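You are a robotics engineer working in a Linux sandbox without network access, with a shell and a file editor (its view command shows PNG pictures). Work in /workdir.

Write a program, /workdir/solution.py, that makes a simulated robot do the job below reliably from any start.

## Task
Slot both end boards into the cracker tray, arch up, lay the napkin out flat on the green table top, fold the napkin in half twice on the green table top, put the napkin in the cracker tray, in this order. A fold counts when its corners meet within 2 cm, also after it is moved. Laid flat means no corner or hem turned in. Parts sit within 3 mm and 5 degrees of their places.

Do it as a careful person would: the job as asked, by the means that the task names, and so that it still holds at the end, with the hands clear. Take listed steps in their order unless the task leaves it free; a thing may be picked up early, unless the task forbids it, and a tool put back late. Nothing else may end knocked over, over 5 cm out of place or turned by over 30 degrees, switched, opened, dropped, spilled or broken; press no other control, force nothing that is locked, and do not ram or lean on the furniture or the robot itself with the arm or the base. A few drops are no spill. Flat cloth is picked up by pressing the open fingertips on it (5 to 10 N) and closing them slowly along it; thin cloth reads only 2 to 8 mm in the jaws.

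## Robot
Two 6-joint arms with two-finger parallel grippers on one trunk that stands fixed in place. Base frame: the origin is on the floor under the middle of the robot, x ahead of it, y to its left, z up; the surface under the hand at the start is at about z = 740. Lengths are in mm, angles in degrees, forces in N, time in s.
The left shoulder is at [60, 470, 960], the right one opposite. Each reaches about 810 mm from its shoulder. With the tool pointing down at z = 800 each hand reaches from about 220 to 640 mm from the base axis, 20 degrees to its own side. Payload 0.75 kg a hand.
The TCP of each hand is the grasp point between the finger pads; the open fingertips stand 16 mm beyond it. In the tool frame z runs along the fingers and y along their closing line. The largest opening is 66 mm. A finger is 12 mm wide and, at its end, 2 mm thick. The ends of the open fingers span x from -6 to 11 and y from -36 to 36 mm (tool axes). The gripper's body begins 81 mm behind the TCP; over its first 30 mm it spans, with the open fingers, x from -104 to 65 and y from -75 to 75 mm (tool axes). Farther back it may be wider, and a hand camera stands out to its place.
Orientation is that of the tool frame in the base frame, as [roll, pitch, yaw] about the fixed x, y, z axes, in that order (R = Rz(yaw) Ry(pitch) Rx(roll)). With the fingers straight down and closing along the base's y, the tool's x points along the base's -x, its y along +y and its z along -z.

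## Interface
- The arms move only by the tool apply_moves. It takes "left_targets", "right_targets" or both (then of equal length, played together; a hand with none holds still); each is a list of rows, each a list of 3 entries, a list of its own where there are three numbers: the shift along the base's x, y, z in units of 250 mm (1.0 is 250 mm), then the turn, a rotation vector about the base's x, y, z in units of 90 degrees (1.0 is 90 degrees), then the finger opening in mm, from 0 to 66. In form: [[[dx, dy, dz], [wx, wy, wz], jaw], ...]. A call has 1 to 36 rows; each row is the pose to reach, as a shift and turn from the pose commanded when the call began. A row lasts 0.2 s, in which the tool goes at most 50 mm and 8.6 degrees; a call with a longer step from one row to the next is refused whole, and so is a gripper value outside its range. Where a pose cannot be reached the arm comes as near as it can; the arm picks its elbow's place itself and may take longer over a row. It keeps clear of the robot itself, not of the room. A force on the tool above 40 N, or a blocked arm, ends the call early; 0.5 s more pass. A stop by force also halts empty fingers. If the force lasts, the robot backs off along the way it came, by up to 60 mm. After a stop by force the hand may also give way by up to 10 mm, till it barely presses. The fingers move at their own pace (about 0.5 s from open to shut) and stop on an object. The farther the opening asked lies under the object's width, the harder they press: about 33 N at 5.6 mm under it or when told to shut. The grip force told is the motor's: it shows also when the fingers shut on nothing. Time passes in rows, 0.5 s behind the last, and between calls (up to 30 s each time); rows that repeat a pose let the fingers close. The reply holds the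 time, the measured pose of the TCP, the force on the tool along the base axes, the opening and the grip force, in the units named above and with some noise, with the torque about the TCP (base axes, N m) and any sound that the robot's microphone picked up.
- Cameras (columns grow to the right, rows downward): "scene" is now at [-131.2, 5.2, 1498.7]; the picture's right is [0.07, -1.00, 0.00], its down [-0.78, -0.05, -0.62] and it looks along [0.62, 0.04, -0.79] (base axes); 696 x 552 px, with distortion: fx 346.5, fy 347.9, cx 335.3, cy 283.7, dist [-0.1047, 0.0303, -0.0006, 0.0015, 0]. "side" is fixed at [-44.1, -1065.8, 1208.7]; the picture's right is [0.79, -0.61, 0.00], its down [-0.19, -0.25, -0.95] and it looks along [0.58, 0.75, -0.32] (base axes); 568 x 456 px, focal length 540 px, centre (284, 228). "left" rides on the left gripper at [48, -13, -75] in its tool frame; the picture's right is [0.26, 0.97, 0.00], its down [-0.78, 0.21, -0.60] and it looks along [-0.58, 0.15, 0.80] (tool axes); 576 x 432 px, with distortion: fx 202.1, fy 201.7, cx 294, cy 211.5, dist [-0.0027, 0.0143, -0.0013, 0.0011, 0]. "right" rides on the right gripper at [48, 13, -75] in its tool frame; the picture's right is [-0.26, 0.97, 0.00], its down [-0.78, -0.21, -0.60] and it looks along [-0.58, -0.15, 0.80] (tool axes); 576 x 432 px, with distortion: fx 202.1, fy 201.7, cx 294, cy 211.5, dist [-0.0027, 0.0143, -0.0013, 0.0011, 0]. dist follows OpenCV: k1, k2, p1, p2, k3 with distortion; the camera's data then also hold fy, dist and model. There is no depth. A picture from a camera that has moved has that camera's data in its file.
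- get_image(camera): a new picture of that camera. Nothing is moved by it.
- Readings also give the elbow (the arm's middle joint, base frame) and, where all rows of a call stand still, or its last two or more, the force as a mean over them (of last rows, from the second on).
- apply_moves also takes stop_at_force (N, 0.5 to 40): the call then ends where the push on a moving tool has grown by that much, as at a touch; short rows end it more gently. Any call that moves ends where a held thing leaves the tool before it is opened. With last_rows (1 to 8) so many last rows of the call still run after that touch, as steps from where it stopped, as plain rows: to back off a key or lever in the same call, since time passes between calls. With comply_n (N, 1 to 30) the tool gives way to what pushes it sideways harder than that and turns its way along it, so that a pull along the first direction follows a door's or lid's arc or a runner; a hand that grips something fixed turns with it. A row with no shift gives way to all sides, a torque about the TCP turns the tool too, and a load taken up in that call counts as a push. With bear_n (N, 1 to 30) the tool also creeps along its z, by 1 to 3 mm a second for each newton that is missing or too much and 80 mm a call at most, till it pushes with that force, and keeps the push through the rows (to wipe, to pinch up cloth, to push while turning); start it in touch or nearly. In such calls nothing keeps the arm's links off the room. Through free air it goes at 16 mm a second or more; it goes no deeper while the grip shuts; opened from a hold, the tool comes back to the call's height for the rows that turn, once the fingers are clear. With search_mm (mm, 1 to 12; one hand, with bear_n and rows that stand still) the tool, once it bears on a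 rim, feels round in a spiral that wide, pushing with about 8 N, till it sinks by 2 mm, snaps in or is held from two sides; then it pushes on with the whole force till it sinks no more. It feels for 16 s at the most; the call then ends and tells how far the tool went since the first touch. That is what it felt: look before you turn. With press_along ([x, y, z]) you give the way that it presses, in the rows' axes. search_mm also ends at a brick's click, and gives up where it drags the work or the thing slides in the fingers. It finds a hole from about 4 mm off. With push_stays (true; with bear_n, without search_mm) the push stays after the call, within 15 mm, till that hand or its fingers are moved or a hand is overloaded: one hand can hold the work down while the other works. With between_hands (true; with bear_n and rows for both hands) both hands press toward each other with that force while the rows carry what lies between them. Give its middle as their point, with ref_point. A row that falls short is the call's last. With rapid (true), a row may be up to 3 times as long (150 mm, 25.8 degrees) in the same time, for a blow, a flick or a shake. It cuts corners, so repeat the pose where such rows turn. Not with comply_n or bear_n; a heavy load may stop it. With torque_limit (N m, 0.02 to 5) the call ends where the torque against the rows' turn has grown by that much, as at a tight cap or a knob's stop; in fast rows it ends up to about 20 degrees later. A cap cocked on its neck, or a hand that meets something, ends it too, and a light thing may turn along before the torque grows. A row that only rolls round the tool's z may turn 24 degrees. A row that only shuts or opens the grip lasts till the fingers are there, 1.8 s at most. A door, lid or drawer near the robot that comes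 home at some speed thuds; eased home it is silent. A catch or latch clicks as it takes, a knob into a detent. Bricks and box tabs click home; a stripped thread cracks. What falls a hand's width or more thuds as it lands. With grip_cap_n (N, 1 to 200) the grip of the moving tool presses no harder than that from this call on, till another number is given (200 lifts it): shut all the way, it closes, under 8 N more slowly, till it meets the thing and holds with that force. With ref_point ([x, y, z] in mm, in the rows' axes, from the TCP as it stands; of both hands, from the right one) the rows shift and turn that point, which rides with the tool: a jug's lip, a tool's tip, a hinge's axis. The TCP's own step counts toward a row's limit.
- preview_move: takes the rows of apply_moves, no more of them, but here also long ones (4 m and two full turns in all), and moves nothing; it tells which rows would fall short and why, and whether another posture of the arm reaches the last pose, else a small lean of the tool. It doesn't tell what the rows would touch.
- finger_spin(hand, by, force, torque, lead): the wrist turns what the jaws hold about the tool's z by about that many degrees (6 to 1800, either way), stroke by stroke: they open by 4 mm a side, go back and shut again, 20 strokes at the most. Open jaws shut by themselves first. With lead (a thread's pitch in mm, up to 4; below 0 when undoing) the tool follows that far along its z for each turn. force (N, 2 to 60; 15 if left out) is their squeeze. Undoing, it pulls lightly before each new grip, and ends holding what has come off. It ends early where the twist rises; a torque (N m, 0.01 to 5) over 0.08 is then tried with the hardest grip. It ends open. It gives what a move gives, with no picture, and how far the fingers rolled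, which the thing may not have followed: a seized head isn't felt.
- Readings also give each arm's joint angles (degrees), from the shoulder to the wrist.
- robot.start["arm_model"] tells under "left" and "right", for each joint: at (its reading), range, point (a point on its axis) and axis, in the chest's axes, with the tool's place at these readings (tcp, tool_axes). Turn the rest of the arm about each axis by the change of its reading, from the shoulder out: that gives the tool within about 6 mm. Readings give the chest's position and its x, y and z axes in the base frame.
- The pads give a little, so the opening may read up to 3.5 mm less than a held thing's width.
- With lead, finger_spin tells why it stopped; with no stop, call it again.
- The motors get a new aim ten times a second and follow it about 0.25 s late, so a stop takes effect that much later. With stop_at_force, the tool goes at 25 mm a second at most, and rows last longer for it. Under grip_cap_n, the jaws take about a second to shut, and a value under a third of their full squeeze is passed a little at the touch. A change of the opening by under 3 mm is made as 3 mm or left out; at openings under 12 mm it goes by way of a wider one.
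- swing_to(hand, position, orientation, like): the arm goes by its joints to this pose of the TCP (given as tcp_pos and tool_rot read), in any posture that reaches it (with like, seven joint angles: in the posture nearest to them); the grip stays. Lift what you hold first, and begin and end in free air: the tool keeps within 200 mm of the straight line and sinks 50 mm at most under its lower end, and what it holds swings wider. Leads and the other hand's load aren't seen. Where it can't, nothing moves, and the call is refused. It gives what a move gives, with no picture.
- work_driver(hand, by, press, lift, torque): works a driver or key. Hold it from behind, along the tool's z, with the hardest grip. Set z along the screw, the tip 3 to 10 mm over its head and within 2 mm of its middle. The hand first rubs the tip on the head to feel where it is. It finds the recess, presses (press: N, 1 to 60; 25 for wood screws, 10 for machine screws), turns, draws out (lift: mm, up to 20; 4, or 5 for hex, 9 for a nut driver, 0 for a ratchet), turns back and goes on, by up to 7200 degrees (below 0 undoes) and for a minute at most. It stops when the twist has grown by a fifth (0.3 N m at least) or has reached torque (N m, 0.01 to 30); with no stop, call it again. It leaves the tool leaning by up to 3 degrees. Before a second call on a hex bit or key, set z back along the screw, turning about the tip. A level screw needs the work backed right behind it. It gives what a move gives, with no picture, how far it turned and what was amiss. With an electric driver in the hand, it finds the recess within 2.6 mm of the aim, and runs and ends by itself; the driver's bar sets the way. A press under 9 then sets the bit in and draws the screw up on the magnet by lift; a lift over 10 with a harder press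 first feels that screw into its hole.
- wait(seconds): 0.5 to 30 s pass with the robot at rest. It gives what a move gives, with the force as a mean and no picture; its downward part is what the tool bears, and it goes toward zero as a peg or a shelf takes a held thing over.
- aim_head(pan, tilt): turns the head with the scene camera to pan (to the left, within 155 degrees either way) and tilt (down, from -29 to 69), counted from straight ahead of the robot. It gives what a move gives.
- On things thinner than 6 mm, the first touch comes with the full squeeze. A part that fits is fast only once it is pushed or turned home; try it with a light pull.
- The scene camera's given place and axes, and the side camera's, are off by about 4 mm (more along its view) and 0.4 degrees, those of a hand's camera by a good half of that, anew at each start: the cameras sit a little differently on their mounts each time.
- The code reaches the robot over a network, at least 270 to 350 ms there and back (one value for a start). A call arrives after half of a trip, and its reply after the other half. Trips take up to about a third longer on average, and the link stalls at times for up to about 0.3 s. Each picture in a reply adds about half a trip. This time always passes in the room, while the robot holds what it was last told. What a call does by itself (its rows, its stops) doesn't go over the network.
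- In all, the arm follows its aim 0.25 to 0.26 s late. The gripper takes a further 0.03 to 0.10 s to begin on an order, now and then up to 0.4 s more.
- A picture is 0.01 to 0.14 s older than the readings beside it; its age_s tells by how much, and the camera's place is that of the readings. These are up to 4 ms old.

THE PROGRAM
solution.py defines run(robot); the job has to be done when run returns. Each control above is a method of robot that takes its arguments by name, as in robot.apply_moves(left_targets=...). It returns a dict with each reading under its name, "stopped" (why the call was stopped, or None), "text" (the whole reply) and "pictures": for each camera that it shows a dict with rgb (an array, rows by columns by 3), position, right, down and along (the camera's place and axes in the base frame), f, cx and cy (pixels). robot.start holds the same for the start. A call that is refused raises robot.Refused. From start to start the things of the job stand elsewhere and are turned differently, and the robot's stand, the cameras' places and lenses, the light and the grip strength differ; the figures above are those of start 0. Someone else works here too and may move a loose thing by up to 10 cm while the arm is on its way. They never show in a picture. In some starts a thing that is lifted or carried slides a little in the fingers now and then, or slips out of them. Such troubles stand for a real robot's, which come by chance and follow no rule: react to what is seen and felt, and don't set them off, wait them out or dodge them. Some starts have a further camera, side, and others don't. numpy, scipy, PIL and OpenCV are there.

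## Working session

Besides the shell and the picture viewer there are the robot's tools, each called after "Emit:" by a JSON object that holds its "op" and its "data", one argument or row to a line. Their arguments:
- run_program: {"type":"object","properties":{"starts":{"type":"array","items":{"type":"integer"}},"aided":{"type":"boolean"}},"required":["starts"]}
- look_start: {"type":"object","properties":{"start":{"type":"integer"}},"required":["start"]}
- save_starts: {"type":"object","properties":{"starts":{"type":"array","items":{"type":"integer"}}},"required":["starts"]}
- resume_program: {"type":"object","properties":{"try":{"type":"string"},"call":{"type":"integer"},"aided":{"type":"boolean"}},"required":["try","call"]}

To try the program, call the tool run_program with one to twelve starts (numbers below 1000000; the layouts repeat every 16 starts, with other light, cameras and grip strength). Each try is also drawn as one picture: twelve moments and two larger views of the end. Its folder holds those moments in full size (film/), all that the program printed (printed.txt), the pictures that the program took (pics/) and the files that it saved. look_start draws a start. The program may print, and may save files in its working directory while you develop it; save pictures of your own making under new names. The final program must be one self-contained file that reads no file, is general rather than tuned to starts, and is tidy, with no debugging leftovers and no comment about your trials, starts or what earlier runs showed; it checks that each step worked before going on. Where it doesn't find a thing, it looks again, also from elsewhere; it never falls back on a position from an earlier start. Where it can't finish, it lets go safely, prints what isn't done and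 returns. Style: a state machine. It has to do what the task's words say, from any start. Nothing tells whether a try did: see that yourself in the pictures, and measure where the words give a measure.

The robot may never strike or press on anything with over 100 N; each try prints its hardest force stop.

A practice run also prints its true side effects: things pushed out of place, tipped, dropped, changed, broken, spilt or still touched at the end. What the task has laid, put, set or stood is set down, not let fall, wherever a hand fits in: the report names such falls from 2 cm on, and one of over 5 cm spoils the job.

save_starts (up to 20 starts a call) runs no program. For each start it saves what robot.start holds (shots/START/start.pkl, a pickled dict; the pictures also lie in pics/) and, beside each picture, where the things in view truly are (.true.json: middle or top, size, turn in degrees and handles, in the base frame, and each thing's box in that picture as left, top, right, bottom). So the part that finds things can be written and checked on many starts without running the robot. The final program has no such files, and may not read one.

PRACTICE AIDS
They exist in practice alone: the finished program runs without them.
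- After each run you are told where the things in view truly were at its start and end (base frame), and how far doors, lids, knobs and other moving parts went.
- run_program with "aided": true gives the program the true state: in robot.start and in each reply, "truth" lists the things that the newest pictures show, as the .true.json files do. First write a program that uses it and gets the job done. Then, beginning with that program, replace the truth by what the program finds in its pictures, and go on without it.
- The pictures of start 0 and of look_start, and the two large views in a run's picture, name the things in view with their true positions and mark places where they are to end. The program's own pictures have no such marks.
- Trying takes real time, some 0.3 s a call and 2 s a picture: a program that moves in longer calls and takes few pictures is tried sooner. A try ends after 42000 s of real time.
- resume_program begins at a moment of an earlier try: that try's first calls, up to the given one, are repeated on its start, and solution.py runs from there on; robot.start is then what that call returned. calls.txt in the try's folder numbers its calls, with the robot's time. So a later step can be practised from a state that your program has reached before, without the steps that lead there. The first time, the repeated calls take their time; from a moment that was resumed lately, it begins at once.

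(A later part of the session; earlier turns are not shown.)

```bash
cd /workdir && cat src/j_job.py
```

```text
# ---------------------------------------------------------------- the job

STEPS = ("slot both end boards into the tray", "lay the napkin out flat", "fold the napkin twice", "put the napkin in the tray")
GAZES = ((0.0, 52.0), (-12.0, 55.0), (12.0, 49.0))
ASIDE = (0.0, 220.0, 0.0)

# Seconds on the robot's clock after which laying the napkin out is given up.
PATIENCE = 3600.0

# How often one fold is turned toward the tray.
MOST_TWISTS = 8

# The hand camera's readings up to which the corners of a fold meet, on the table and at the last look in the tray.
MEETING, SURELY_MEETING = 20.0, 15.0

# The skew from which a flat napkin is turned before it is folded.
WRONG_BIAS = 3.0

# Per state: how often it may be entered, and the state that follows a setback in it.
STATES = {
    "orient": (4, "orient"), "fetch_board": (8, "count_boards"), "seat_board": (10, "count_boards"),
    "find_board": (12, "count_boards"), "pass_board": (5, "count_boards"), "take_back": (6, "count_boards"),
    "count_boards": (24, "count_boards"), "spread": (140, "set_down"), "drag": (16, "set_down"), "peel": (10, "set_down"),
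    "hang": (32, "set_down"), "turn": (30, "set_down"), "shove": (44, "set_down"), "draw_back": (64, "set_down"),
    "tug": (64, "set_down"), "smooth": (24, "set_down"), "turn_bias": (20, "set_down"), "fold": (10, "set_down"),
    "check_fold": (150, "set_down"), "aim": (64, "set_down"), "gather": (24, "set_down"), "iron": (20, "set_down"),
    "stow": (10, "set_down"), "inspect": (12, "inspect"), "tidy": (10, "inspect"),
    "retrieve": (6, "set_down"), "set_down": (24, "set_down"), "give_up": (2, "give_up")}


class Job:
    """The state machine: each state is a method that returns the name of the next."""

    def __init__(self, robot):
        self.rig = Rig(robot)
        self.arms = self.left, self.right = self.rig.left, self.rig.right
        self.deadline = self.rig.time + PATIENCE
        self.joiner, self.hands = Joiner(self.rig, self.right, self.left), Hands(self.rig)
        self.steps_done, self.visits, self.setbacks, self.gaze = 0, dict.fromkeys(STATES, 0), dict.fromkeys(STATES, 0), 0
        self.tray, self.seated, self.rack, self.racked, self.rack_moved = None, [], None, [-1, 1], pose()
        self.table, self.cloth, self.home, self.goal = None, None, None, None
        self.leading, self.moves, self.bias_turns = np.zeros(3), [], 0
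        self.open_corner, self.aims, self.chores, self.haul = None, 0, [], None

    def run(self):
        state = "orient"
        while state != "done":
            state = self.step(state)
        print("Not done: " + "; ".join(STEPS[self.steps_done:]) if self.steps_done < len(STEPS) else "The job is done.")

    def step(self, state):
        limit, recovery = STATES[state]
        self.visits[state] += 1
        if self.visits[state] > limit:
            return "done" if state == "give_up" else "give_up"
        try:
            print(state.replace("_", " "), end="; ")
            return getattr(self, state)()
        except (Setback, ArithmeticError, LookupError, RuntimeError, TypeError, ValueError, cv2.error) as setback:
            print(f"setback: {setback!r}")
            self.setbacks[state] += 1
            return recovery

    # ------------------------------------------------------------ looking

    @property
    def tray_pose(self):
        return self.tray[0].frame.world

    @property
    def rest(self):
        return resting_place(self.table, self.arms, self.home)

    def search(self, find, name):
        """What find makes of a scene picture; as long as that is None, the head looks from another direction."""
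        for _ in GAZES:
            found = find(self.rig.look())
            if found is not None:
                return found
            self.gaze = (self.gaze + 1) % len(GAZES)
            self.rig.call("aim_head", pan=GAZES[self.gaze][0], tilt=GAZES[self.gaze][1])
        raise Setback(f"{name} is not to be seen")

    def track_tray(self, shot):
        """Brings the tray's place up to date; returns the picture if that shows it."""
        if self.tray is not None:
            tray = tray_bodies(self.tray_pose, self.seated)
            if best_fit([shot], [tray], outline=(5, 3), edge=(2, 1.5))[1] > 0.55:
                self.tray = tray
                return shot
        T = find_tray(shot, self.seated)
        if T is None:
            return None
        self.tray = tray_bodies(T, self.seated)
        return shot

    def view_napkin(self):
        """Looks at the table with the hands out of the way; the cloth is None if the napkin is all in the tray."""
        def find(shot):
            table = self.track_tray(shot) and Table(shot, self.tray_pose)
            return table if table and (table.cloth is not None or table.stowed is not None or table.draped) else None

        self.rig.park(*self.arms)
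        self.table = self.search(find, "the napkin")
        self.cloth = None if self.table.cloth is None else Cloth(self.table)
        self.home = free_middle(self.table)
        return self.table, self.cloth

    def orient(self):
        """Finds the tray, and calibrates both arms and all cameras on it."""
        rig, left, right = self.rig, self.left, self.right
        rig.park(left, right)
        rig.call("aim_head", pan=GAZES[self.gaze][0], tilt=GAZES[self.gaze][1])
        self.search(self.track_tray, "the tray")
        tray = self.tray_pose
        middle, views = tray[:3, 3] + UP * 20, []
        for group in ([(right, middle + [-80, -40, 350], 180, 8), (left, [380, 330, 1000], 90, 52)],
                      [(right, middle + [-60, 230, 260], 90, 48)],
                      [(right, middle + [40, -120, 280], 90, 0), (left, [450, 150, 1000], 45, 50)],
                      [(right, middle + [-100, -200, 300], 230, 45), (left, [330, 20, 1000], 100, 45)]):
            rig.travel({arm: arm.nearest(viewing_pose(middle, np.array(eye), yaw, slant)) for arm, eye, yaw, slant in group})
            for arm, *_ in group:
                shot = rig.look(arm, 15, 5)
                mount = measure_mount(shot, arm)
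                if fit([shot], [Body(TRAY, Frame(tray))], outline=(40, 30, 20, 10, 5)).min() > 0.5:
                    views.append((arm, arm.q.copy(), shot, mount))
        rig.park(left, right)
        self.tray = tray_bodies(calibrate(rig, rig.look(), views, tray), ())
        return "fetch_board"

    # ------------------------------------------------------------ the boards

    def fetch_board(self):
        """Takes the nearest board out of the rack."""
        def find(shot):
            rack = self.track_tray(shot) and find_rack(shot, self.racked, self.tray)
            return rack and (rack, Table(shot, self.tray_pose))

        self.rig.park(self.right)
        (rack, nearest, *rest), table = self.search(find, "the rack")
        self.rack = rack.frame.world
        plan = plan_fetch(self.right, nearest.frame.world, rest, self.tray, self.slot)
        rack, nearest, *rest = bodies = rack_bodies(self.rack, self.racked)
        self.joiner.take([nearest, rack] + rest, self.tray, plan)
        move, T = plan_pull(self.right, bodies, self.joiner.grip, self.tray, table, self.rack_moved)
        self.rack, self.racked, self.rack_moved = rack.frame.world @ move, self.racked[1:], self.rack_moved @ move
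        if not np.allclose(move, pose()):
            self.joiner.pull(T)
        self.joiner.lift()
        return "seat_board"

    @property
    def slot(self):
        """The free slot farthest from the rack."""
        rack = self.tray_pose if self.rack is None else self.rack
        return max({-1, 1} - set(self.seated), key=lambda side: apart(self.tray_pose @ slot_pose(side), rack)[0])

    def find_board(self):
        """Looks for a board that is neither in the rack nor in a slot, and picks it up or slides it to where it can."""
        def find(shot):
            guesses = self.track_tray(shot) and spot_board(shot, self.tray + rack, joiner.last_place, radius)
            return (guesses, Table(shot, self.tray_pose)) if guesses else None

        arm, joiner, radius = self.right, self.joiner, 210 + 70 * self.setbacks["find_board"]
        rack = [] if self.rack is None else rack_bodies(self.rack, self.racked)
        self.rig.park(*self.arms)
        guesses, table = self.search(find, "the fallen board")
        board = joiner.locate(guesses, rack, self.tray)
        plan = board[2, 2] > 0.7 and plan_fetch(arm, board, rack[1:], self.tray, self.slot)
        if plan:
            joiner.take([loose_board(board, 0.2)], rack + self.tray, plan)
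            joiner.lift()
            return "seat_board"
        T = plan_picking(arm, board, rack + self.tray, 1.0)
        if T is None:
            self.hands.draw({arm: plan_slide(arm, board, rack + self.tray, table)})
            return "find_board"
        joiner.close_on([loose_board(board, 0.2)], rack + self.tray, inverse(board) @ T, WIDE_GAP, face_of(board)[:3, 2], by_edges)
        joiner.lift()
        return "pass_board"

    def pass_board(self):
        """Passes the fallen board to the left hand."""
        self.joiner.pass_on()
        return "take_back"

    def take_back(self):
        """Has the left hand turn the board upright, and takes it from there by its arch."""
        held = self.joiner.turn_upright()
        board = self.joiner.locate([shifted(held, (0, 0, height)) for height in (0, -15, 15)], [], [])
        self.joiner.take([loose_board(board, 0.2)], [], plan_fetch(
            self.right, board, [], self.tray, self.slot, lambda T: hands_apart([T, self.left.pose], BOARD_JAW)))
        self.joiner.withdraw_helper()
        self.search(self.track_tray, "the tray")
        return "seat_board"

    def seat_board(self):
        """Slots the board in the hand into the tray."""
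        slot = self.slot
        ways = ways_to_seat(self.right, self.right.pose, self.joiner.grip, self.tray, slot, -2.0)
        if not ways:
            raise Setback("the slot is out of reach")
        tray = self.joiner.seat(self.tray, ways[0][1], self.seated)
        self.seated.append(slot)
        self.tray = tray_bodies(tray[0].frame.world, self.seated)
        return self.after_boards()

    def count_boards(self):
        """After a setback: goes on with a board that is still in the fingers, or else looks which slots are filled."""
        if self.joiner.helping is not None:
            if by_faces(self.left):
                return "take_back"
            self.joiner.withdraw_helper()
        if self.joiner.holds():
            self.joiner.lift()
            self.search(self.track_tray, "the tray")
            return "seat_board" if by_faces(self.right) else "pass_board"
        self.joiner.back_off()
        self.rig.park(self.right)
        self.seated = seated_boards(self.search(self.track_tray, "the tray"), self.tray_pose)
        self.tray = tray_bodies(self.tray_pose, self.seated)
        if self.setbacks["fetch_board"] > 3:
            self.racked = []
        return self.after_boards()

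    def after_boards(self):
        if len(self.seated) < 2:
            return "find_board" if len(self.seated) + len(self.racked) < 2 else "fetch_board"
        self.steps_done = 1
        return "spread"

    # ------------------------------------------------------------ laying the napkin flat

    def spread(self):
        """Looks at the napkin and decides how to get it flat."""
        table, cloth = self.view_napkin()
        self.steps_done, self.goal = 1, self.home
        if self.rig.time > self.deadline:
            return "give_up"
        if cloth is None or (table.stowed is not None or table.draped) and cloth.share < 0.3:
            return "retrieve"
        lenience = min(1 + 0.04 * max(len(self.moves) - 8, 0), 1.4)
        front = cloth.outline[:, 0].min()
        if front > table.near + 4 or cloth.nearly_open and front > self.rest[:, 0].min() - 14:
            if cloth.flaws(cloth.ears if self.just("smooth") else ()) < (1 if cloth.ears else lenience):
                self.steps_done = 2
                return "turn_bias" if cloth.skew > WRONG_BIAS and self.bias_turns < 2 else "fold"
            if self.just("shove") and cloth.flaws(cloth.ears) < lenience:
                return "smooth"
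        if self.just("shove") and cloth.nearly_open and cloth.lengths[[0, 2]].max() < SIDE - 6:
            self.leading = heading(0)
        if self.just("turn") and cloth.share > 0.74:
            return "shove"
        if cloth.nearly_open and sum(move in ("turn", "shove") for move in self.moves[-8:]) < 8:
            if cloth.worst_hem(self.leading) == NEAR_HEM:
                if not self.just("shove", "shove"):
                    return "shove"
            elif self.just("shove") or "turn" not in self.moves[-3:]:
                return "turn"
        if not cloth.nearly_open and self.moves[-4:].count("hang") >= 3 and "drag" not in self.moves[-4:]:
            self.goal = self.home + ASIDE
        if np.linalg.norm(cloth.middle - self.goal) > 130:
            return "drag"
        return "peel" if cloth.share < 0.35 and any(map(self.just, ("fold", "hang", "stow"))) else "hang"

    def just(self, *moves):
        """Whether these were the last things done to the napkin."""
        return tuple(self.moves[-len(moves):]) == moves

    def note(self, move):
        self.moves.append(move)
        self.open_corner = None

    def drag(self):
        """Slides the napkin over the table by its foremost part, which also loosens a heap."""
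        strokes = plan_drag(self.table, self.cloth, self.arms, self.goal)
        if strokes is None:
            raise Setback("the napkin is out of reach")
        self.note("drag")
        self.hands.draw(strokes)
        self.leading = np.zeros(3)
        return "spread"

    def peel(self):
        """Opens a folded or tightly heaped napkin by carrying its uppermost corner over the rest."""
        plan = plan_peel(self.table, self.cloth, self.left, heading(-90) if self.open_corner is None else self.open_corner)
        if plan is None:
            return "hang"
        self.note("peel")
        self.hands.take(plan[0])
        self.hands.follow(plan[1], speed=130)
        self.hands.release([self.left])
        self.leading = np.zeros(3)
        return "spread"

    def hang(self):
        """Lifts the napkin by the ends of its most hem-like edge, stretches it and lays it out."""
        margin = CORNER_INSET + 5 * self.setbacks["hang"] % 15
        edges = self.cloth.edges(self.leading)
        plan = plan_hang(self.table, edges, self.cloth, self.arms, self.home, margin)
        if edges and edges[0][0] < 4 and (plan is None or plan[0] > edges[0][0] + 3.5) and not self.just("swivel"):
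            strokes = plan_swivel(self.table, self.cloth, self.arms, self.home, *edges[0][1:])
            if strokes:
                self.note("swivel")
                self.hands.draw(strokes)
                self.leading = np.zeros(3)
                return "spread"
        if plan is None:
            self.goal = self.home + ASIDE
            return "drag"
        _, poses, way = plan
        self.note("hang")
        self.hands.take(poses)
        paths = plan_lift(self.table, self.pair(), self.home)
        if paths is None:
            raise Setback("the napkin cannot be lifted")
        self.hands.follow(paths, speed=130, hold=2)
        self.hands.stretch(self.left, self.right)
        lay, paths = plan_opening(self.table, self.pair(), self.home, way, self.cloth.share)
        self.hands.lay_out(paths, lay)
        self.leading = lay.travel
        return "draw_back" if lay.over_edge else "spread"

    def pair(self):
        return Pair({arm: arm.pose for arm in self.arms})

    def quarter_turn(self, ways):
        """Turns the napkin on the table in the first of these ways (1 is counter-clockwise) that can be; returns whether it did."""
        self.note("turn")
        rest = self.rest
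        for way in ways:
            spin = 90 * way + wrap(bearing(rest[1] - rest[0]) - bearing(self.cloth.normals[FAR_HEM]))
            strokes = plan_turn(self.table, self.cloth, self.arms, rest.mean(axis=0), spin)
            if strokes:
                self.hands.draw(strokes)
                self.leading = rot_z(90 * way) @ self.leading
                return True
        return False

    def turn(self):
        """Brings the napkin's worst hem toward the robot."""
        ways = {RIGHT_HEM: [-1], LEFT_HEM: [1]}.get(self.cloth.worst_hem(self.leading), [-1, 1])
        return "spread" if self.quarter_turn(ways) else "hang"

    def turn_bias(self):
        """Turns a napkin whose weave gives along the wrong diagonal. Along the other, that makes up for the second fold's thickness."""
        self.bias_turns += 1
        return "spread" if self.quarter_turn([-1, 1]) else "fold"

    def shove(self):
        """Pushes the napkin over the table's near edge, where a hem that is turned in drops open."""
        self.note("shove")
        strokes = plan_shove(self.table, self.cloth, self.arms, self.rest)
        if strokes is None:
            return "hang"
        self.hands.draw(strokes)
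        return "draw_back"

    def draw_back(self):
        """Draws the napkin back onto the table by its far corners, which pulls it smooth."""
        table, cloth = self.view_napkin()
        strokes = cloth and plan_draw_back(table, cloth, {self.left: 2, self.right: 1}, self.rest)
        if not strokes:
            return "spread" if cloth is None else "drag"
        self.hands.draw(strokes)
        return "tug" if cloth.peaks[1, 0] - tip_of(strokes[self.right][0])[0] > 80 else "spread"

    def tug(self):
        """Has the left hand pull out the waves behind the far right corner, which the right hand could not get near."""
        table, cloth = self.view_napkin()
        if cloth and cloth.nearly_open and cloth.lengths[2] - cloth.lengths[0] > 8 and self.rest[1, 0] - cloth.corners[1, 0] > 8:
            strokes = plan_draw_back(table, cloth, {self.left: 1}, self.rest)
            if strokes:
                self.hands.draw(strokes)
        return "spread"

    def smooth(self):
        """Strokes corner tips that stand up outward and presses them flat."""
        self.note("smooth")
        for k in self.cloth.ears:
            stroke = plan_smoothing(self.table, self.arms, self.cloth.corners[k], unit(self.cloth.corners[k] - self.cloth.middle))
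            if stroke:
                self.hands.smooth(*stroke)
                self.rig.park(stroke[0])
        return "spread"

    # ------------------------------------------------------------ folding and stowing

    def fold(self):
        """Lifts the napkin by its middle line and lays it down doubled; then swings one end of the crease onto the other."""
        left, right = self.arms
        plan = plan_fold(self.table, self.arms, self.cloth.corners, self.tray_pose)
        if plan is None or self.setbacks["fold"] % 3 == 2:
            self.setbacks["fold"] += plan is not None
            return "hang" if self.just("shove", "shove") else "shove"
        poses, lay, paths = plan
        self.note("fold")
        self.hands.take(poses)
        self.hands.lay_fold(paths)
        grasp, other_end = Pair(poses), right.tip
        beyond = 2 * (grasp.middle - self.cloth.corners.mean(axis=0)) @ heading(grasp.line) + SWING_LAG
        self.hands.release([right], 14 * lay.travel)
        self.rig.park(right)
        swing = (swing_path(self.table, left, left.pose, other_end - beyond * lay.across, lay.travel)
                 or swing_path(self.table, left, left.pose, other_end, lay.travel))
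        if swing is None:
            raise Setback("the second fold is out of reach")
        self.hands.follow(swing, speed=40)
        self.hands.release([left], 14 * lay.travel)
        self.open_corner, self.aims, self.bias_turns = -unit(lay.travel + lay.across), 0, 0
        self.chores = ["gather", "iron", "iron", "gather"]
        return "check_fold"

    def check_fold(self):
        """Looks whether the napkin is a neat quarter, and whether its closed corner points to the tray."""
        table, cloth = self.view_napkin()
        if cloth is None or not cloth.folded:
            print("The napkin does not lie neatly folded; laying it out again.")
            return "spread"
        corner, outward = cloth.corner_toward(-self.open_corner)
        self.open_corner = -outward
        tray, middle = self.tray_pose, cloth.middle
        astray = aim_at_tray(table, self.arms, middle, tray) @ outward < math.cos(math.radians(22)) or tray_distance(tray, corner) < 22
        if self.aims < MOST_TWISTS and (astray or not plan_bite(table, self.arms, middle, corner, outward, tray)):
            return "aim"
        self.steps_done = 2 if self.chores else 3
        return self.chores[0] if self.chores else "stow"

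    def aim(self):
        """Turns the folded napkin so that its closed corner points to the tray."""
        self.aims += 1
        plan = plan_twist(self.table, self.arms, self.cloth, -self.open_corner, self.tray_pose)
        if plan is None:
            raise Setback("the folded napkin is out of reach")
        self.hands.twist(*plan)
        self.open_corner = rot_z(TWIST_YIELD * wrap(tool_yaw(plan[2]) - tool_yaw(plan[1]))) @ self.open_corner
        return "check_fold"

    def gather(self):
        """Looks at the napkin's four corners from close by and brings them together."""
        corner, outward = self.cloth.corner_toward(self.open_corner)
        poses = plan_straddle(self.table, self.right, self.left, corner, outward)
        if poses is None:
            return "aim" if self.aims < MOST_TWISTS else "spread"
        slack = 5 * ("iron" in self.chores)
        if not self.meet(self.hands.gather(poses, self.right, self.left, corner, outward, NEAT_SPREAD + slack), MEETING + slack):
            print("The napkin's corners do not meet; laying it out again.")
            return "spread"
        self.chores.pop(0)
        return "check_fold"

    def meet(self, spread, limit):
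        """Whether corners that are seen this far apart meet; a doubtful reading counts for less after several folds."""
        return spread < limit + max(self.moves.count("fold") - 2, 0)

    def iron(self):
        """Presses one of the two creases sharp, so that the layers keep their places when the napkin is moved."""
        self.chores.pop(0)
        open_corner, outward = self.cloth.corner_toward(self.open_corner)
        start, end = (self.cloth.corner_toward(rot_z(angle) @ outward)[0] for angle in (180, 90 if "iron" in self.chores else -90))
        plan = plan_ironing(self.table, self.arms, start, end, unit(open_corner - end))
        if plan:
            self.hands.iron(*plan)
        return "check_fold"

    def stow(self):
        """Takes the folded napkin by its closed corner and draws it over the rim into the tray."""
        arm, middle = self.right, self.cloth.middle
        corner, outward = self.cloth.corner_toward(-self.open_corner)
        poses = plan_bite(self.table, self.arms, middle, corner, outward, self.tray_pose)
        if poses is None:
            return "spread"
        self.hands.bite(poses, self.left, arm, corner, outward)
        self.track_tray(self.rig.look())
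        self.haul = Haul(self.tray_pose, middle)
        path = self.haul.path(arm, arm.pose)
        if path is None:
            raise Setback("the tray is out of reach with the napkin")
        self.note("stow")
        self.hands.follow({arm: path}, speed=90)
        self.hands.release([arm], gap=PINCH_GAP)
        return "inspect"

    def inspect(self):
        """Looks whether the napkin lies in the tray."""
        table, cloth = self.view_napkin()
        if table.stowed is None or table.draped or cloth is not None and cloth.share > 0.03:
            print("The napkin is not all in the tray; laying it out again.")
            return "spread"
        return "tidy"

    def tidy(self):
        """Looks from close by whether the corners still meet in the tray, and nudges them together if not."""
        arm, (corner, outward) = self.right, self.haul.tail
        above = arm.nearest(tip_pose(corner - outward * 14 + UP * (BOARD_HEIGHT + 12), bearing(outward)))
        self.rig.travel({arm: above}, jaw=WIDE_GAP, height=860)
        corner, width, spread = self.hands.tips(arm, corner, outward)
        for gap in TIDY_GAPS:
            outward = unit(corner - self.haul.end)
            plan = width > TIDY_SPREAD and plan_tidy(self.table, arm, corner, outward, width)
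            if not plan:
                break
            self.hands.tidy(arm, *plan, outward, gap)
            self.rig.travel({arm: above}, jaw=WIDE_GAP, height=820)
            corner, width, spread = self.hands.tips(arm, corner, outward)
        self.rig.park(arm)
        if not self.meet(spread, SURELY_MEETING):
            print("The napkin's corners have come apart; laying it out again.")
            return "spread"
        self.steps_done = 4
        return "done"

    # ------------------------------------------------------------ recovery

    def retrieve(self):
        """Pinches the napkin where it lies in the tray, to lay it back on the table."""
        depth = depth_in(self.table.stowed & self.table.chart.polygon(apply(self.tray_pose, box([-70, 70], [-70, 70], [0]))))
        point = self.table.chart.place(np.unravel_index(depth.argmax(), depth.shape))
        stances = [stance for along in (0, 45, 90, 135)
                   for stance in self.table.stances(self.right, point, along + 20 * self.visits["retrieve"], level=TRAY_FLOOR)]
        if not stances:
            raise Setback("the napkin is out of reach in the tray")
        self.hands.take({self.right: min(stances, key=lambda stance: stance[0])[1]})
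        return "set_down"

    def set_down(self):
        """Lays what the hands still hold of the napkin on the free table, and frees them."""
        holding = [arm for arm in self.arms if holds_cloth(arm)]
        if holding and (max(arm.tip[2] for arm in holding) > TABLE_Z + 70 or tray_distance(self.tray_pose, holding[0].tip) < 1):
            self.open_corner = None
            self.hands.rise([arm for arm in self.arms if arm not in holding and arm.tip[2] < TABLE_Z + 30])
            self.rig.park(*(arm for arm in self.arms if arm not in holding))
            self.rig.move(plan_setting_down(self.table, holding, self.home), speed=110)
        self.hands.release([arm for arm in self.arms if arm in holding or arm.tip[2] < TABLE_Z + 30], gap=DRAW_GAP)
        return "spread" if self.open_corner is None else "check_fold"

    def give_up(self):
        """Puts down what the hands hold and takes them clear."""
        if self.joiner.holds() or self.joiner.helping is not None:
            self.joiner.put_down(self.tray)
        elif self.table is not None:
            self.set_down()
        self.rig.park(*self.arms)
        return "done"


def run(robot):
    Job(robot).run()
```

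```bash
cd /workdir && cat src/g_cloth.py src/i_hands.py
```

```text
# ---------------------------------------------------------------- the napkin as the scene camera shows it

SIDE, CHECK_PERIOD = 340.0, 29.8
RIGHT_HEM, FAR_HEM, LEFT_HEM, NEAR_HEM = range(4)
FLAT_BLUNTNESS = (9.0, 7.0, 7.0, 9.0)


class Cloth:
    """The napkin's outline on the table, the four straight sides that fit it best, and the run of its checks."""

    def __init__(self, table):
        self.chart = table.chart
        self.outline = self.find_outline(table)
        mask = np.zeros(table.cloth.shape, np.uint8)
        mask = cv2.fillPoly(mask, [np.round(self.chart.cells(self.outline)[:, ::-1] * 16).astype(np.int32)], 1, shift=4) > 0
        self.points = self.chart.place(np.argwhere(mask))
        self.share = cv2.contourArea(self.outline[:, :2].astype(np.float32)) / SIDE ** 2
        self.middle = self.points.mean(axis=0)
        self.depth = self.chart.cell * (depth_in(mask) - np.where(mask, 1, 0))
        self.hull = np.sort(spatial.ConvexHull(self.outline[:, :2]).vertices)
        self.grain = self.find_grain(table.yellow, mask)
        self.corners, self.ragged = self.fit_sides()
        sides = np.roll(self.corners, -1, axis=0) - self.corners
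        self.lengths = np.linalg.norm(sides, axis=1)
        self.normals = np.array([unit(sides[k - 1] - sides[k - 3]) for k in range(4)])
        self.blunt = spatial.distance.cdist(self.corners, self.outline).min(axis=1)
        self.peaks = self.outline[(self.outline @ (self.corners - np.roll(self.corners, 2, axis=0)).T).argmax(axis=0)]
        self.skew = np.linalg.norm(self.corners[0] - self.corners[2]) - np.linalg.norm(self.corners[1] - self.corners[3])

    def find_outline(self, table):
        """Points round the cloth, counter-clockwise, where the picture's red falls off most steeply."""
        contour = max(cv2.findContours(table.cloth.astype(np.uint8), cv2.RETR_LIST, cv2.CHAIN_APPROX_NONE)[0], key=len)
        contour = contour[:, 0, ::-1].copy()
        rough = self.chart.place(contour if cv2.contourArea(contour, oriented=True) > 0 else contour[::-1])
        rough = ndimage.gaussian_filter1d(rough, 1.0, axis=0, mode="wrap")
        outward = np.cross(ndimage.gaussian_filter1d(rough, 2.0, axis=0, order=1, mode="wrap"), UP)
        outward /= np.linalg.norm(outward, axis=1, keepdims=True) + 1e-9
        steps = np.arange(-8.0, 4.1)
        red = self.chart.value(table.red, (rough[:, None] + steps[:, None] * outward[:, None]).reshape(-1, 3))
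        fall = np.maximum(-np.diff(red.reshape(len(rough), -1), axis=1), 0) ** 2 + 1e-5
        fall = ndimage.gaussian_filter1d(fall, 1.0, axis=0, mode="wrap")
        return rough + outward * (fall @ (steps[1:] - 0.5) / fall.sum(axis=1))[:, None]

    def find_grain(self, yellow, mask):
        """Per cell a complex number: its angle is four times the checks' bearing, its size (to 1) how plain they are."""
        window = ndimage.find_objects(mask.astype(np.uint8))[0]
        inside, x, y = grown(mask, -1)[window], self.chart.x[window], self.chart.y[window]

        def mean(image):
            return cv2.GaussianBlur((image * inside).astype(np.float32), (0, 0), 17 / self.chart.cell)

        weight = mean(1.0) + 1e-3
        signal, grain = yellow[window] - mean(yellow[window]) / weight, np.zeros(mask.shape, complex)
        for angle in range(0, 180, 10):
            phase = 2 * math.pi / CHECK_PERIOD * (x * heading(angle)[0] + y * heading(angle)[1])
            power = mean(signal * np.cos(phase)) ** 2 + mean(signal * np.sin(phase)) ** 2
            grain[window] += power * np.exp(4j * math.radians(angle))
        grain[window] /= weight * mean(signal ** 2) + 1e-6
        return grain

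    def fit_sides(self):
        """Corners (counter-clockwise from near right), and how far the outline strays from the side after each."""
        yaw = wrap(cv2.minAreaRect(self.outline[self.hull, :2].astype(np.float32))[2], 90)
        normals = np.array([heading(yaw - 90 + 90 * k) for k in range(4)])
        behind = (self.outline @ normals.T).max(axis=0) - self.outline @ normals.T
        lines, ragged = [], []
        for k, normal in enumerate(normals):
            along = np.cross(UP, normal)
            points = self.outline[behind.argmin(axis=1) == k]
            if len(points) < 8:
                points = self.outline[np.argsort(behind[:, k])[:8]]
            u, v = points @ along, points @ normal
            slope, level = 0.0, np.percentile(v, 70)
            for scale in (12, 6, 3, 2):
                slope, level = np.polyfit(u, v, 1, w=1 / (1 + ((v - slope * u - level) / scale) ** 2))
            slope = np.clip(slope, -0.6, 0.6)
            lines.append(np.r_[(normal - slope * along)[:2], level])
            ragged.append(np.percentile(np.abs(v - slope * u - level), 97))
        lines = np.array(lines)
        corners = [np.linalg.solve(lines[[k - 1, k], :2], lines[[k - 1, k], 2]) for k in range(4)]
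        return np.c_[corners, np.full(4, TABLE_Z)], np.array(ragged)

    @property
    def nearly_open(self):
        return self.share > 0.8 and self.lengths.min() > 260 and self.blunt.max() < 45

    @property
    def tuck(self):
        """How much of the napkin's length is missing at the near hem, on the worse side."""
        return max(SIDE + 6 - self.lengths[0] + self.blunt[0], SIDE + 6 - self.lengths[2] + self.blunt[3])

    def worst_hem(self, suspect):
        """The hem that seems most turned in. Missing length is put down to the hem on the suspect side, or else the near one."""
        bent, short = np.maximum(self.blunt - 4, 0), np.maximum(SIDE + 3 - self.lengths, 0)
        need = bent + np.roll(bent, -1) + np.maximum(self.ragged - 5, 0) + 0.5 * np.maximum(np.roll(short, 1), np.roll(short, -1))
        return np.argmax((need + 0.5) * np.where(self.normals @ suspect > 0.7, 1.6, 1) * [0.8, 0.7, 0.8, 1])

    @property
    def ears(self):
        """The corners of which just the tip is missing from the outline, as when a crease holds it upright."""
        return [k for k in range(4) if 1 <= self.blunt[k] / FLAT_BLUNTNESS[k] < 2]

    def flaws(self, excused=()):
        """How far the napkin is from lying flat and square, leaving some corners aside; under 1 it does."""
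        return max((SIDE + 6 - self.lengths.min()) / 10, max(np.delete(self.blunt / FLAT_BLUNTNESS, list(excused)), default=0),
                   self.ragged.max() / (12 + 2 * len(excused)), abs(self.skew) / 16, (1.03 - self.share) / 0.04)

    @property
    def folded(self):
        """Whether the outline is that of the napkin folded twice, with no layer standing far out."""
        return (np.abs(self.lengths - SIDE / 2 - 6).max() < 26 and self.ragged.max() < 23 and self.blunt.max() < 34
                and abs(self.skew) < 28)

    def corner_toward(self, direction):
        """The corner that points this way most nearly, and the direction in which it does."""
        k = np.argmax(self.corners @ direction)
        return self.corners[k], unit(self.corners[k] - self.corners[k - 2])

    def tips(self):
        """Indices of the outline's points at which its convex hull turns."""
        kept = self.hull
        while len(kept) > 3:
            before, here, after = (self.outline[np.roll(kept, step)] for step in (1, 0, -1))
            areas = np.cross(here - before, after - here)[:, 2]
            if np.min(areas / np.linalg.norm(after - before, axis=1)) > 6:
                break
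            kept = np.delete(kept, np.argmin(areas / np.linalg.norm(after - before, axis=1)))
        return kept

    def edges(self, leading):
        """(cost, start, end) of stretches of the outline, counter-clockwise; the more like a whole hem, the cheaper."""
        found = []
        for i, j in itertools.permutations(self.tips(), 2):
            a, b = self.outline[i], self.outline[j]
            length, along = np.linalg.norm(b - a), unit(b - a)
            outward = np.cross(along, UP)
            off = (np.roll(self.outline, -i, axis=0)[:(j - i) % len(self.outline) + 1] - a) @ outward
            if not 140 < length < 420 or off.max() > 50:
                continue
            strip = a + np.linspace(0.1, 0.9, 12)[:, None] * (b - a) - 16 * outward
            turned = (self.grain * np.exp(-4j * math.radians(bearing(along)))).real
            beyond = np.mean(np.abs((self.points[::7] - (a + b) / 2) @ along) > length / 2 + 10)
            found.append((abs(length - SIDE) / (20 if self.nearly_open else 45) + np.mean(np.maximum(off, -0.6 * off)) / 5 + 6 * beyond
                          + 2.5 * (1 - min(self.chart.value(turned, strip).mean(), 1)) + 2 * max(outward @ leading, 0), a, b))
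        return sorted(found, key=lambda edge: edge[0])

    def spot(self, target, along, gap, margin):
        """The point nearest the target at which both open fingertips stand this far inside the outline."""
        steps = np.arange(-90, 91, 2.0)
        points = (target + np.stack(np.meshgrid(steps, steps, [0.0]), axis=-1)).reshape(-1, 3)
        depth = [self.chart.value(self.depth, points + part * gap / 2 * heading(along)) for part in (-1, 0, 1)]
        points = points[np.min(depth, axis=0) >= margin]
        return points[np.linalg.norm(points - target, axis=1).argmin()] if len(points) else None


def close_view(shot, corner, axes, *steps):
    """A grid about a corner with these steps along two axes: its two coordinates, its points, and their pixels in the picture."""
    u, v = np.meshgrid(*steps, indexing="ij")
    points = corner + u[..., None] * axes[0] + v[..., None] * axes[1]
    return u, v, points, shot.pixels(points.reshape(-1, 3)).reshape(*u.shape, 2)


def dazzled(shot, corner, outward):
    """Whether the ground beyond a corner is so bright in a close view that the cloth's outline is lost."""
    *_, pixels = close_view(shot, corner, (outward, np.cross(UP, outward)), np.arange(15, 40, 2.0), np.arange(-50, 51, 2.0))
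    return np.mean(shot.sample(shot.rgb, pixels).min(axis=2) > 205) > 0.1


def find_hem(shot, point, outward):
    """(normal, distance from the origin) of the cloth's outermost edge near a point on its level; or None."""
    along = np.cross(UP, outward)
    u, v, _, pixels = close_view(shot, point, (along, outward), np.arange(-26, 27, 2.0), np.arange(-24, 24.1, 0.5))
    cloth = np.clip((shot.sample(shot.red, pixels) - 0.04) / 0.09, 0, 1)
    seen = shot.clear(pixels) & (shot.sample(shot.light, pixels) > 0.2)
    step = ndimage.correlate1d(cloth, np.array([1, 1, 1, 0, -1, -1, -1]) / 3, axis=1)
    step = np.where(ndimage.minimum_filter1d(seen, 7, axis=1), step, 0)
    rows = np.flatnonzero(step.max(axis=1) > 0.45)
    if len(rows) < 8:
        return None
    u, v = u[rows, 0], v[0, step[rows].argmax(axis=1)]
    slope, level = 0.0, np.median(v)
    for scale in (4.0, 2.0, 1.5):
        slope, level = np.polyfit(u, v, 1, w=1 / (1 + ((v - slope * u - level) / scale) ** 2))
    normal = outward - np.clip(slope, -0.2, 0.2) * along
    return normal, normal @ point + level


def find_corner(shot, corner, outward):
    """Where the two hems meet in a close view of a corner that is expected here and points this way; or None."""
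    if dazzled(shot, corner, outward):
        return corner
    normals = [rot_z(side) @ outward for side in (45, -45)]
    for _ in range(2):
        hems = [find_hem(shot, corner - 34 * other, normal) for normal, other in (normals, normals[::-1])]
        if None in hems:
            return None
        corner = np.r_[np.linalg.solve([normal[:2] for normal, _ in hems], [level for _, level in hems]), corner[2]]
    return corner


def find_diagonal(shot, corner, outward):
    """The diagonal of the checks behind a corner that points about this way."""
    ahead, aside, _, pixels = close_view(shot, corner, (outward, np.cross(UP, outward)), np.arange(-70, 0, 0.5), np.arange(-50, 50, 0.5))
    slope = np.dstack(np.gradient(cv2.GaussianBlur(shot.sample(shot.yellow, pixels), (0, 0), 2))) @ [1, 1j]
    slope = slope[(ahead < -np.abs(aside)) & grown(shot.clear(pixels), -8)]
    return rot_z(np.angle(-np.sum(slope ** 4 / (np.abs(slope) ** 2 + 1e-9)), deg=True) / 4) @ outward


def close_cloth(shot, pixels, inner):
    """Which of a grid's pixels show the napkin rather than table or wood, given some inner ones that do; or None."""
    red, yellow, light = (shot.sample(image, pixels) for image in (shot.red, shot.yellow, shot.light))
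    redder = cv2.GaussianBlur((red - np.interp(yellow, *GINGHAM_COLOURS)).astype(np.float32), (0, 0), 1.5)
    redder -= np.clip(np.median(redder[inner]), -0.03, 0.02)
    seen, marks = (light > 0.2) & shot.clear(pixels), np.zeros(inner.shape, np.int32)
    glare = (shot.sample(shot.rgb, pixels)[..., 0] > 250) & grown(grown(yellow > 0.5, 40), -38)
    marks[grown(((redder > 0.06) | (red < 0.05)) & seen, -3)] = 2
    marks[grown(((redder < 0.03) & (red > 0.085) | (yellow > 0.7)) & seen | glare, -2)] = 1
    tints = np.dstack([128 + 700 * redder, 700 * red, 128 + 60 * np.log(light + 0.02)])
    parts = patches(grown(grown((cv2.watershed(np.clip(tints, 0, 255).astype(np.uint8), marks) != 2) & seen, -4), 3))
    cloth = max(parts, key=lambda part: np.sum(part & (yellow > 0.3)), default=None)
    return None if cloth is None or np.sum(cloth & (yellow > 0.3)) < 400 else ndimage.binary_fill_holes(cloth)


def find_tips(shot, corner, outward):
    """The two outermost tips of the layers at a corner that is expected here and points this way, and the top one's; or None."""
    if dazzled(shot, corner, outward):
        return np.array([corner, corner])
    outward = find_diagonal(shot, corner, outward)
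    ahead, aside, points, pixels = close_view(
        shot, corner, (outward, np.cross(UP, outward)), np.arange(-70, 40, 0.5), np.arange(-65, 65, 0.5))
    cloth = close_cloth(shot, pixels, ahead < -30 - np.abs(aside))
    if cloth is None:
        return None
    edge = cloth & ~grown(cloth, -1) & grown(np.pad(shot.clear(pixels)[2:-2, 2:-2], 2), -12)
    surround = np.where(edge, cv2.GaussianBlur(cloth.astype(np.float32), (0, 0), 8), 1)
    near = np.linalg.norm(points - points[cloth][ahead[cloth].argmax()], axis=2) < 55
    sharp = near & (surround < 0.4) & (surround == ndimage.minimum_filter(surround, 31))
    for slant in (-0.65, 0.65):
        sharp.flat[np.where(cloth & near, ahead + slant * aside, -np.inf).argmax()] = True
    tips = list(points[sharp][np.argsort(aside[sharp])[[0, -1]]])
    top = find_top_tip(shot, np.mean(tips, axis=0), outward)
    return np.array(tips if top is None else tips + [top])


def find_top_tip(shot, corner, outward):
    """The tip of the top layer at a corner: as far out as its checks follow each other in order, with no hem between; or None."""
    *_, points, pixels = close_view(shot, corner, (rot_z(45) @ outward, rot_z(-45) @ outward), *[np.arange(-90, 30, 1.0)] * 2)
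    red, yellow, light = (shot.sample(image, pixels) for image in (shot.red, shot.yellow, shot.light * np.exp(shot.red)))
    cloth = grown((red > 0.085) & shot.clear(pixels), -5)
    shade = np.interp(yellow - np.median(yellow[:60, :60]), [-0.15, 0, 0.45], [-1, 0, 1]).astype(np.float32)
    step, crossings = np.clip(np.arange(-7, 8, dtype=np.float32) / 1.5, -1, 1), []
    for kind in itertools.product((-1, 1), (-1, 1)):
        match = np.pad(cv2.matchTemplate(shade, kind[0] * step[:, None] + kind[1] * step, cv2.TM_CCOEFF_NORMED), 7)
        crossings += [(*cell, *kind) for cell in np.argwhere((match > 0.89) & (match == ndimage.maximum_filter(match, 9)) & cloth)]
    if len(crossings) < 8:
        return None
    cells, kinds = np.hsplit(np.array(crossings), 2)
    unlike = kinds[:, None] != kinds
    linked = (np.abs(np.abs(cells[:, None] - cells) - CHECK_PERIOD / 2 * unlike).max(axis=2) < 4.5) & (unlike.sum(axis=2) == 1)
    for a, b in np.argwhere(linked):
        way = light[tuple(np.linspace(cells[a], cells[b], 15).round().astype(int).T)]
        linked[a, b] = way.min() > 0.92 * way[[0, -1]].min()
    layers = csgraph.connected_components(linked)[1]
    top = cells[layers == np.bincount(layers, np.maximum(200.0 - cells.sum(axis=1), 0)).argmax()]
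    return points[tuple(top[top.sum(axis=1).argmax()])] + outward * 13.5


# ---------------------------------------------------------------- handling cloth

PINCH_FORCE, THINNEST_CLOTH, THICKEST_CLOTH, HEM_DIP = 12.0, 1.0, 16.0, 5.0

# Spreads of a corner's tips that are left alone, as the hand camera reads them, and the openings that narrow wider ones.
NEAT_SPREAD, GATHER_GAPS = 17.0, (14.0, 10.0, 8.0, 6.0)
TIDY_SPREAD, TIDY_GAPS = 16.0, (14.0, 12.0, 10.0, 6.0, 6.0)
IRON_FORCE = 10.0


def holds_cloth(arm):
    return arm.jaw == 0 and THINNEST_CLOTH < arm.gap <= THICKEST_CLOTH


class Hands:
    """What the fingers do with cloth."""

    def __init__(self, rig):
        self.rig = rig

    def approach(self, poses, jaw):
        self.hover(poses, jaw)
        self.lower(poses)

    def hover(self, poses, jaw):
        """Takes the hands over these poses: together, or one by one where they get in each other's way."""
        goals = {arm: shifted(T, UP * 45) for arm, T in poses.items()}
        try:
            self.rig.travel(goals, jaw=jaw, height=860)
        except Setback:
            self.rig.park(*goals)
            for arm, T in goals.items():
                self.rig.travel({arm: T}, jaw=jaw, height=860)

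    def lower(self, poses):
        self.rig.move({arm: shifted(T, UP * (arm.floor + 12)) for arm, T in poses.items()}, speed=120)
        self.rig.move({arm: shifted(T, UP * (arm.floor + 3)) for arm, T in poses.items()}, speed=50)

    def feel_floor(self, arms):
        """Notes the height at which the fingertips read when they bear on the table."""
        for arm in arms:
            edge = apply(arm.pose, box([-1.0, 9.4], [0.0], [TIP]))[:, 2].min() - TABLE_Z - 0.5
            arm.floor = float(np.clip(edge, -7.0, arm.floor + 4.0))

    def bear(self, rows, force, **options):
        """Bears on the table through rows of (pose, opening) for each arm."""
        return self.rig.play({arm: [(arm.joints(T), jaw) for T, jaw in steps] for arm, steps in rows.items()},
                             bear_n=force, press_along=DOWN, **options)

    @staticmethod
    def righted(arm, angle):
        """The arm's pose, tipped by as much of this angle as a row and the arm's reach allow."""
        poses = (tipped(arm.pose, part * np.clip(angle, -7, 7)) for part in (1.0, 0.7, 0.4))
        return next((T for T in poses if arm.slack(T) > 0), arm.pose)

    def pinch(self, arms, gap, force, creep=(0.0, 0.0, 0.0)):
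        """Bears on the cloth with both open fingertips alike and shuts them; returns the arms that hold nothing."""
        self.bear({arm: [(arm.pose, gap)] * 3 for arm in arms}, force)
        level = {arm: self.righted(arm, -1.3 * tilt_of(arm.pose)) for arm in arms}
        self.bear({arm: [(T, gap)] * 3 + [(shifted(T, creep), 0.0)] for arm, T in level.items()}, force)
        if any(arm.gap > THICKEST_CLOTH for arm in arms):
            self.bear({arm: [(arm.pose, 0.0)] for arm in arms}, force)
        self.feel_floor(arms)
        return [arm for arm in arms if not holds_cloth(arm)]

    def take(self, poses):
        """Pinches the cloth with these poses and lifts it a little; a hand that misses tries once more."""
        self.approach(poses, PINCH_GAP)
        empty = self.pinch(poses, PINCH_GAP, PINCH_FORCE)
        if empty:
            self.bear({arm: [(arm.pose, PINCH_GAP + 8)] for arm in empty}, 6)
            empty = self.pinch(empty, PINCH_GAP + 8, PINCH_FORCE + 4)
        if empty:
            self.unpinch(poses)
            raise Setback("the fingers did not get hold of the napkin")
        self.follow({arm: [shifted(arm.pose, UP * 18)] for arm in poses}, speed=80)

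    def sight(self, arm, corner, outward, find):
        """What find makes of a corner of the folded napkin in a picture of the hand above it."""
        found = find(self.rig.look(arm), corner + UP * (arm.floor + 2), outward)
        if found is None:
            raise Setback("the napkin's corner is not where it was")
        return found

    def tips(self, arm, corner, outward):
        """The middle between a corner's outermost tips, the width that a nudge could narrow, and how far apart any two tips lie.

        A tip that lies far behind the other cannot be brought forward by a nudge, only hidden.
        """
        tips = self.sight(arm, corner, outward, find_tips)
        width, *to_top = spatial.distance.pdist(tips)
        abreast = abs((tips[0] - tips[1]) @ outward) < 17
        return np.r_[tips[:2, :2].mean(axis=0), corner[2]], width * abreast, max([width - 1, *to_top])

    def pin(self, arm, T):
        """Holds the napkin down until this hand is moved again; fingers that close on a corner would squeeze it out."""
        self.lower({arm: T})
        self.bear({arm: [(arm.pose, STROKE_GAP)] * 3}, 6, push_stays=True)

    def straddle(self, arm, T, goal, outward, gap=WIDE_GAP):
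        """Sets the open fingertips down on either side of a corner, with their middle on this point."""
        aim = goal
        for attempt in range(4):
            if attempt:
                self.rig.move({arm: shifted(arm.pose, UP * 16)}, speed=50)
            T = shifted(T, (aim - tip_of(T)) * [1, 1, 0])
            self.lower({arm: T})
            self.rig.settle({arm: shifted(T, UP * (arm.floor + 3))}, 2.0, 1)
            self.bear({arm: [(arm.pose, gap)] * 3}, 6)
            miss = (arm.tip - goal) * [1, 1, 0]
            if abs(np.cross(miss, outward)[2]) < 5 and abs(miss @ outward) < 3.5:
                break
            aim = aim - 0.6 * miss

    def nudge(self, arm, T, goal, outward, wide, narrow):
        """Closes the fingers part way about the tips of a corner's layers, which slides them together."""
        self.straddle(arm, T, goal, outward, wide)
        level = self.righted(arm, -1.3 * tilt_of(arm.pose))
        self.bear({arm: [(level, wide)] * 2 + [(level, jaw) for jaw in np.linspace(wide, narrow, 6)[1:]]}, 6)
        self.bear({arm: [(arm.pose, narrow), (arm.pose, narrow + 14)]}, 4)
        self.rig.move({arm: shifted(arm.pose, UP * 16)}, speed=50)

    def gather(self, poses, pinning, arm, corner, outward, neat):
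        """Nudges the tips of a corner's layers together, if they lie farther apart than is neat; returns how far they then do."""
        self.hover(poses, {pinning: STROKE_GAP, arm: WIDE_GAP})
        corner, width, spread = self.tips(arm, corner, outward)
        for gap in GATHER_GAPS:
            if width < neat:
                break
            if not pinning.pressing:
                self.pin(pinning, poses[pinning])
            self.nudge(arm, poses[arm], corner - outward * GATHER_DEPTH, outward, WIDE_GAP, gap)
            self.rig.move({arm: shifted(poses[arm], UP * 45)}, jaw=WIDE_GAP, hold=2)
            corner, width, spread = self.tips(arm, corner, outward)
        self.rise([pinning] if pinning.pressing else [])
        return spread

    def iron(self, arm, poses):
        """Bears on a crease in each of these poses while the fingertips part along it."""
        self.hover({arm: poses[0]}, STROKE_GAP)
        for T in poses:
            self.rig.move({arm: shifted(T, UP * 35)}, jaw=STROKE_GAP, speed=120)
            self.lower({arm: T})
            self.bear({arm: [(arm.pose, STROKE_GAP)] * 3}, IRON_FORCE)
            level = self.righted(arm, -1.3 * tilt_of(arm.pose))
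            self.bear({arm: [(level, jaw) for jaw in (STROKE_GAP, *np.linspace(STROKE_GAP, WIDE_GAP, 7), WIDE_GAP)]}, IRON_FORCE)
            self.rig.move({arm: shifted(arm.pose, UP * 35)}, speed=100)

    def tidy(self, arm, T, wide, outward, narrow):
        """Reaches into the tray and nudges the tips of a corner's layers together there."""
        over = shifted(T, UP * (BOARD_HEIGHT + 8))
        self.rig.travel({arm: over}, jaw=wide, height=820)
        self.nudge(arm, T, tip_of(T), outward, wide, narrow)
        self.rig.move({arm: over}, speed=110)

    def bite(self, poses, pinning, arm, corner, outward):
        """Shuts the fingers on all layers of a corner, from the bare table on either side, and lifts it a little."""
        self.hover(poses, {pinning: STROKE_GAP, arm: WIDE_GAP})
        self.pin(pinning, poses[pinning])
        self.straddle(arm, poses[arm], self.sight(arm, corner, outward, find_corner) - outward * BITE_DEPTH, outward)
        if self.pinch([arm], WIDE_GAP, PINCH_FORCE, -5 * outward):
            raise Setback("the fingers did not get hold of the napkin's corner")
        self.rise([pinning])
        self.rig.park(pinning)
        self.follow({arm: [shifted(arm.pose, UP * 22)]}, speed=80)

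    def twist(self, arm, first, last):
        """Turns the cloth on the table under both open fingertips."""
        self.approach({arm: first}, WIDE_GAP)
        self.bear({arm: [(arm.pose, WIDE_GAP)] * 3}, 4)
        self.bear({arm: [(self.righted(arm, -1.3 * tilt_of(arm.pose)), WIDE_GAP)] * 2}, 4)
        self.rig.move({arm: shifted(last, UP * (arm.pose[2, 3] - first[2, 3]))}, speed=80, hold=1, bear_n=4, press_along=DOWN)
        self.rise([arm])

    def smooth(self, arm, first, last):
        """Skims the cloth from the first pose to the last, and presses on it there."""
        self.approach({arm: first}, STROKE_GAP)
        self.rig.move({arm: shifted(last, UP * (arm.floor + 4))}, speed=40, hold=1)
        self.bear({arm: [(arm.pose, STROKE_GAP)] * 8}, PINCH_FORCE)
        self.rise([arm])

    def follow(self, paths, first=0, last=None, **options):
        """Moves along a stretch of planned paths with the cloth in the fingers."""
        reply = self.rig.move({arm: path[first:last] for arm, path in paths.items()}, **options)
        if not all(map(holds_cloth, paths)):
            raise Setback("the napkin slipped from the fingers")
        if reply["stopped"] or any(apart(arm.pose, path[first:last][-1])[0] > 40 for arm, path in paths.items()):
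            raise Setback("the hands fell short with the napkin")

    def lay_fold(self, paths):
        """Lifts cloth by its fold line, lets it come to rest and lays it down."""
        self.follow(paths, 0, -4, speed=130, hold=3)
        self.follow(paths, -4, None, speed=110)

    def lay_out(self, paths, lay):
        """Lays down cloth that hangs from near its leading end, and draws that straight with the leading fingertips."""
        self.follow(paths, 0, -6, speed=130, hold=3)
        self.follow(paths, -6, -3, speed=110)
        self.follow(paths, -3, None if lay.over_edge else -1, speed=60)
        if lay.over_edge:
            self.release(paths, gap=PINCH_GAP)
            return
        self.bear({arm: [(arm.pose, 0.0)] * 2 for arm in paths}, 4)
        rows = {}
        for arm, (*_, down, end) in paths.items():
            first = self.righted(arm, -HEM_DIP * np.sign(down[:3, 1] @ lay.travel) - tilt_of(arm.pose))
            end = shifted(end, UP * (tip_of(first) - tip_of(end))[2])
            last = next((T for T in [tipped(end, tilt_of(first) - tilt_of(end))] if arm.slack(T) > 0), end)
            rows[arm] = [(first, 0.0)] + [(blend(first, last, part), DRAW_GAP) for part in (0, 0.25, 0.5, 0.75, 1, 1)]
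        self.bear(rows, 4)
        self.rise(paths)

    def stretch(self, moving, holding):
        """Draws one hand away from the other until the cloth between them is taut."""
        pair = Pair({arm: arm.pose for arm in (moving, holding)})
        outward = pair.outward(moving)
        if pair.span < WHOLE_SPAN - 20:
            self.rig.move({moving: [moving.nearest(shifted(moving.pose, outward * step)) for step in (-8, 3)]}, speed=50, hold=1)
            taut = moving.nearest(shifted(moving.pose, outward * (WHOLE_SPAN - pair.span)))
            if moving.slack(taut) > 0:
                self.rig.move({moving: taut}, speed=25, stop_at_force=5)
        if not (holds_cloth(moving) and holds_cloth(holding)):
            raise Setback("the napkin slipped from the fingers")

    def rise(self, arms, sweep=(0.0, 0.0, 0.0)):
        if arms:
            self.rig.move({arm: [arm.nearest(shifted(arm.pose, sweep + UP * height)) for height in (6, 70)] for arm in arms},
                          speed=110)

    def release(self, arms, sweep=(0.0, 0.0, 0.0), gap=16.0):
        """Opens the fingers and draws them off the cloth."""
        if arms:
            self.rig.grip(arms, gap)
        self.rise(arms, sweep)

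    def unpinch(self, arms):
        """Opens the fingers on the table, so that they smooth out what they had drawn up, and lifts them."""
        self.bear({arm: [(arm.pose, 0.0)] * 2 + [(arm.pose, PINCH_GAP)] for arm in arms}, 5)
        self.rise(arms)

    def draw(self, strokes):
        """Sets the fingertips on the cloth and slides it over the table along these paths."""
        self.approach({arm: path[0] for arm, path in strokes.items()}, STROKE_GAP)
        self.bear({arm: [(arm.pose, STROKE_GAP)] * 2 for arm in strokes}, 4)
        self.rig.move({arm: [shifted(T, (arm.pose - path[0])[:3, 3]) for T in path[1:]] for arm, path in strokes.items()},
                      speed=100, hold=1, bear_n=4, press_along=DOWN)
        self.rise(strokes)
```

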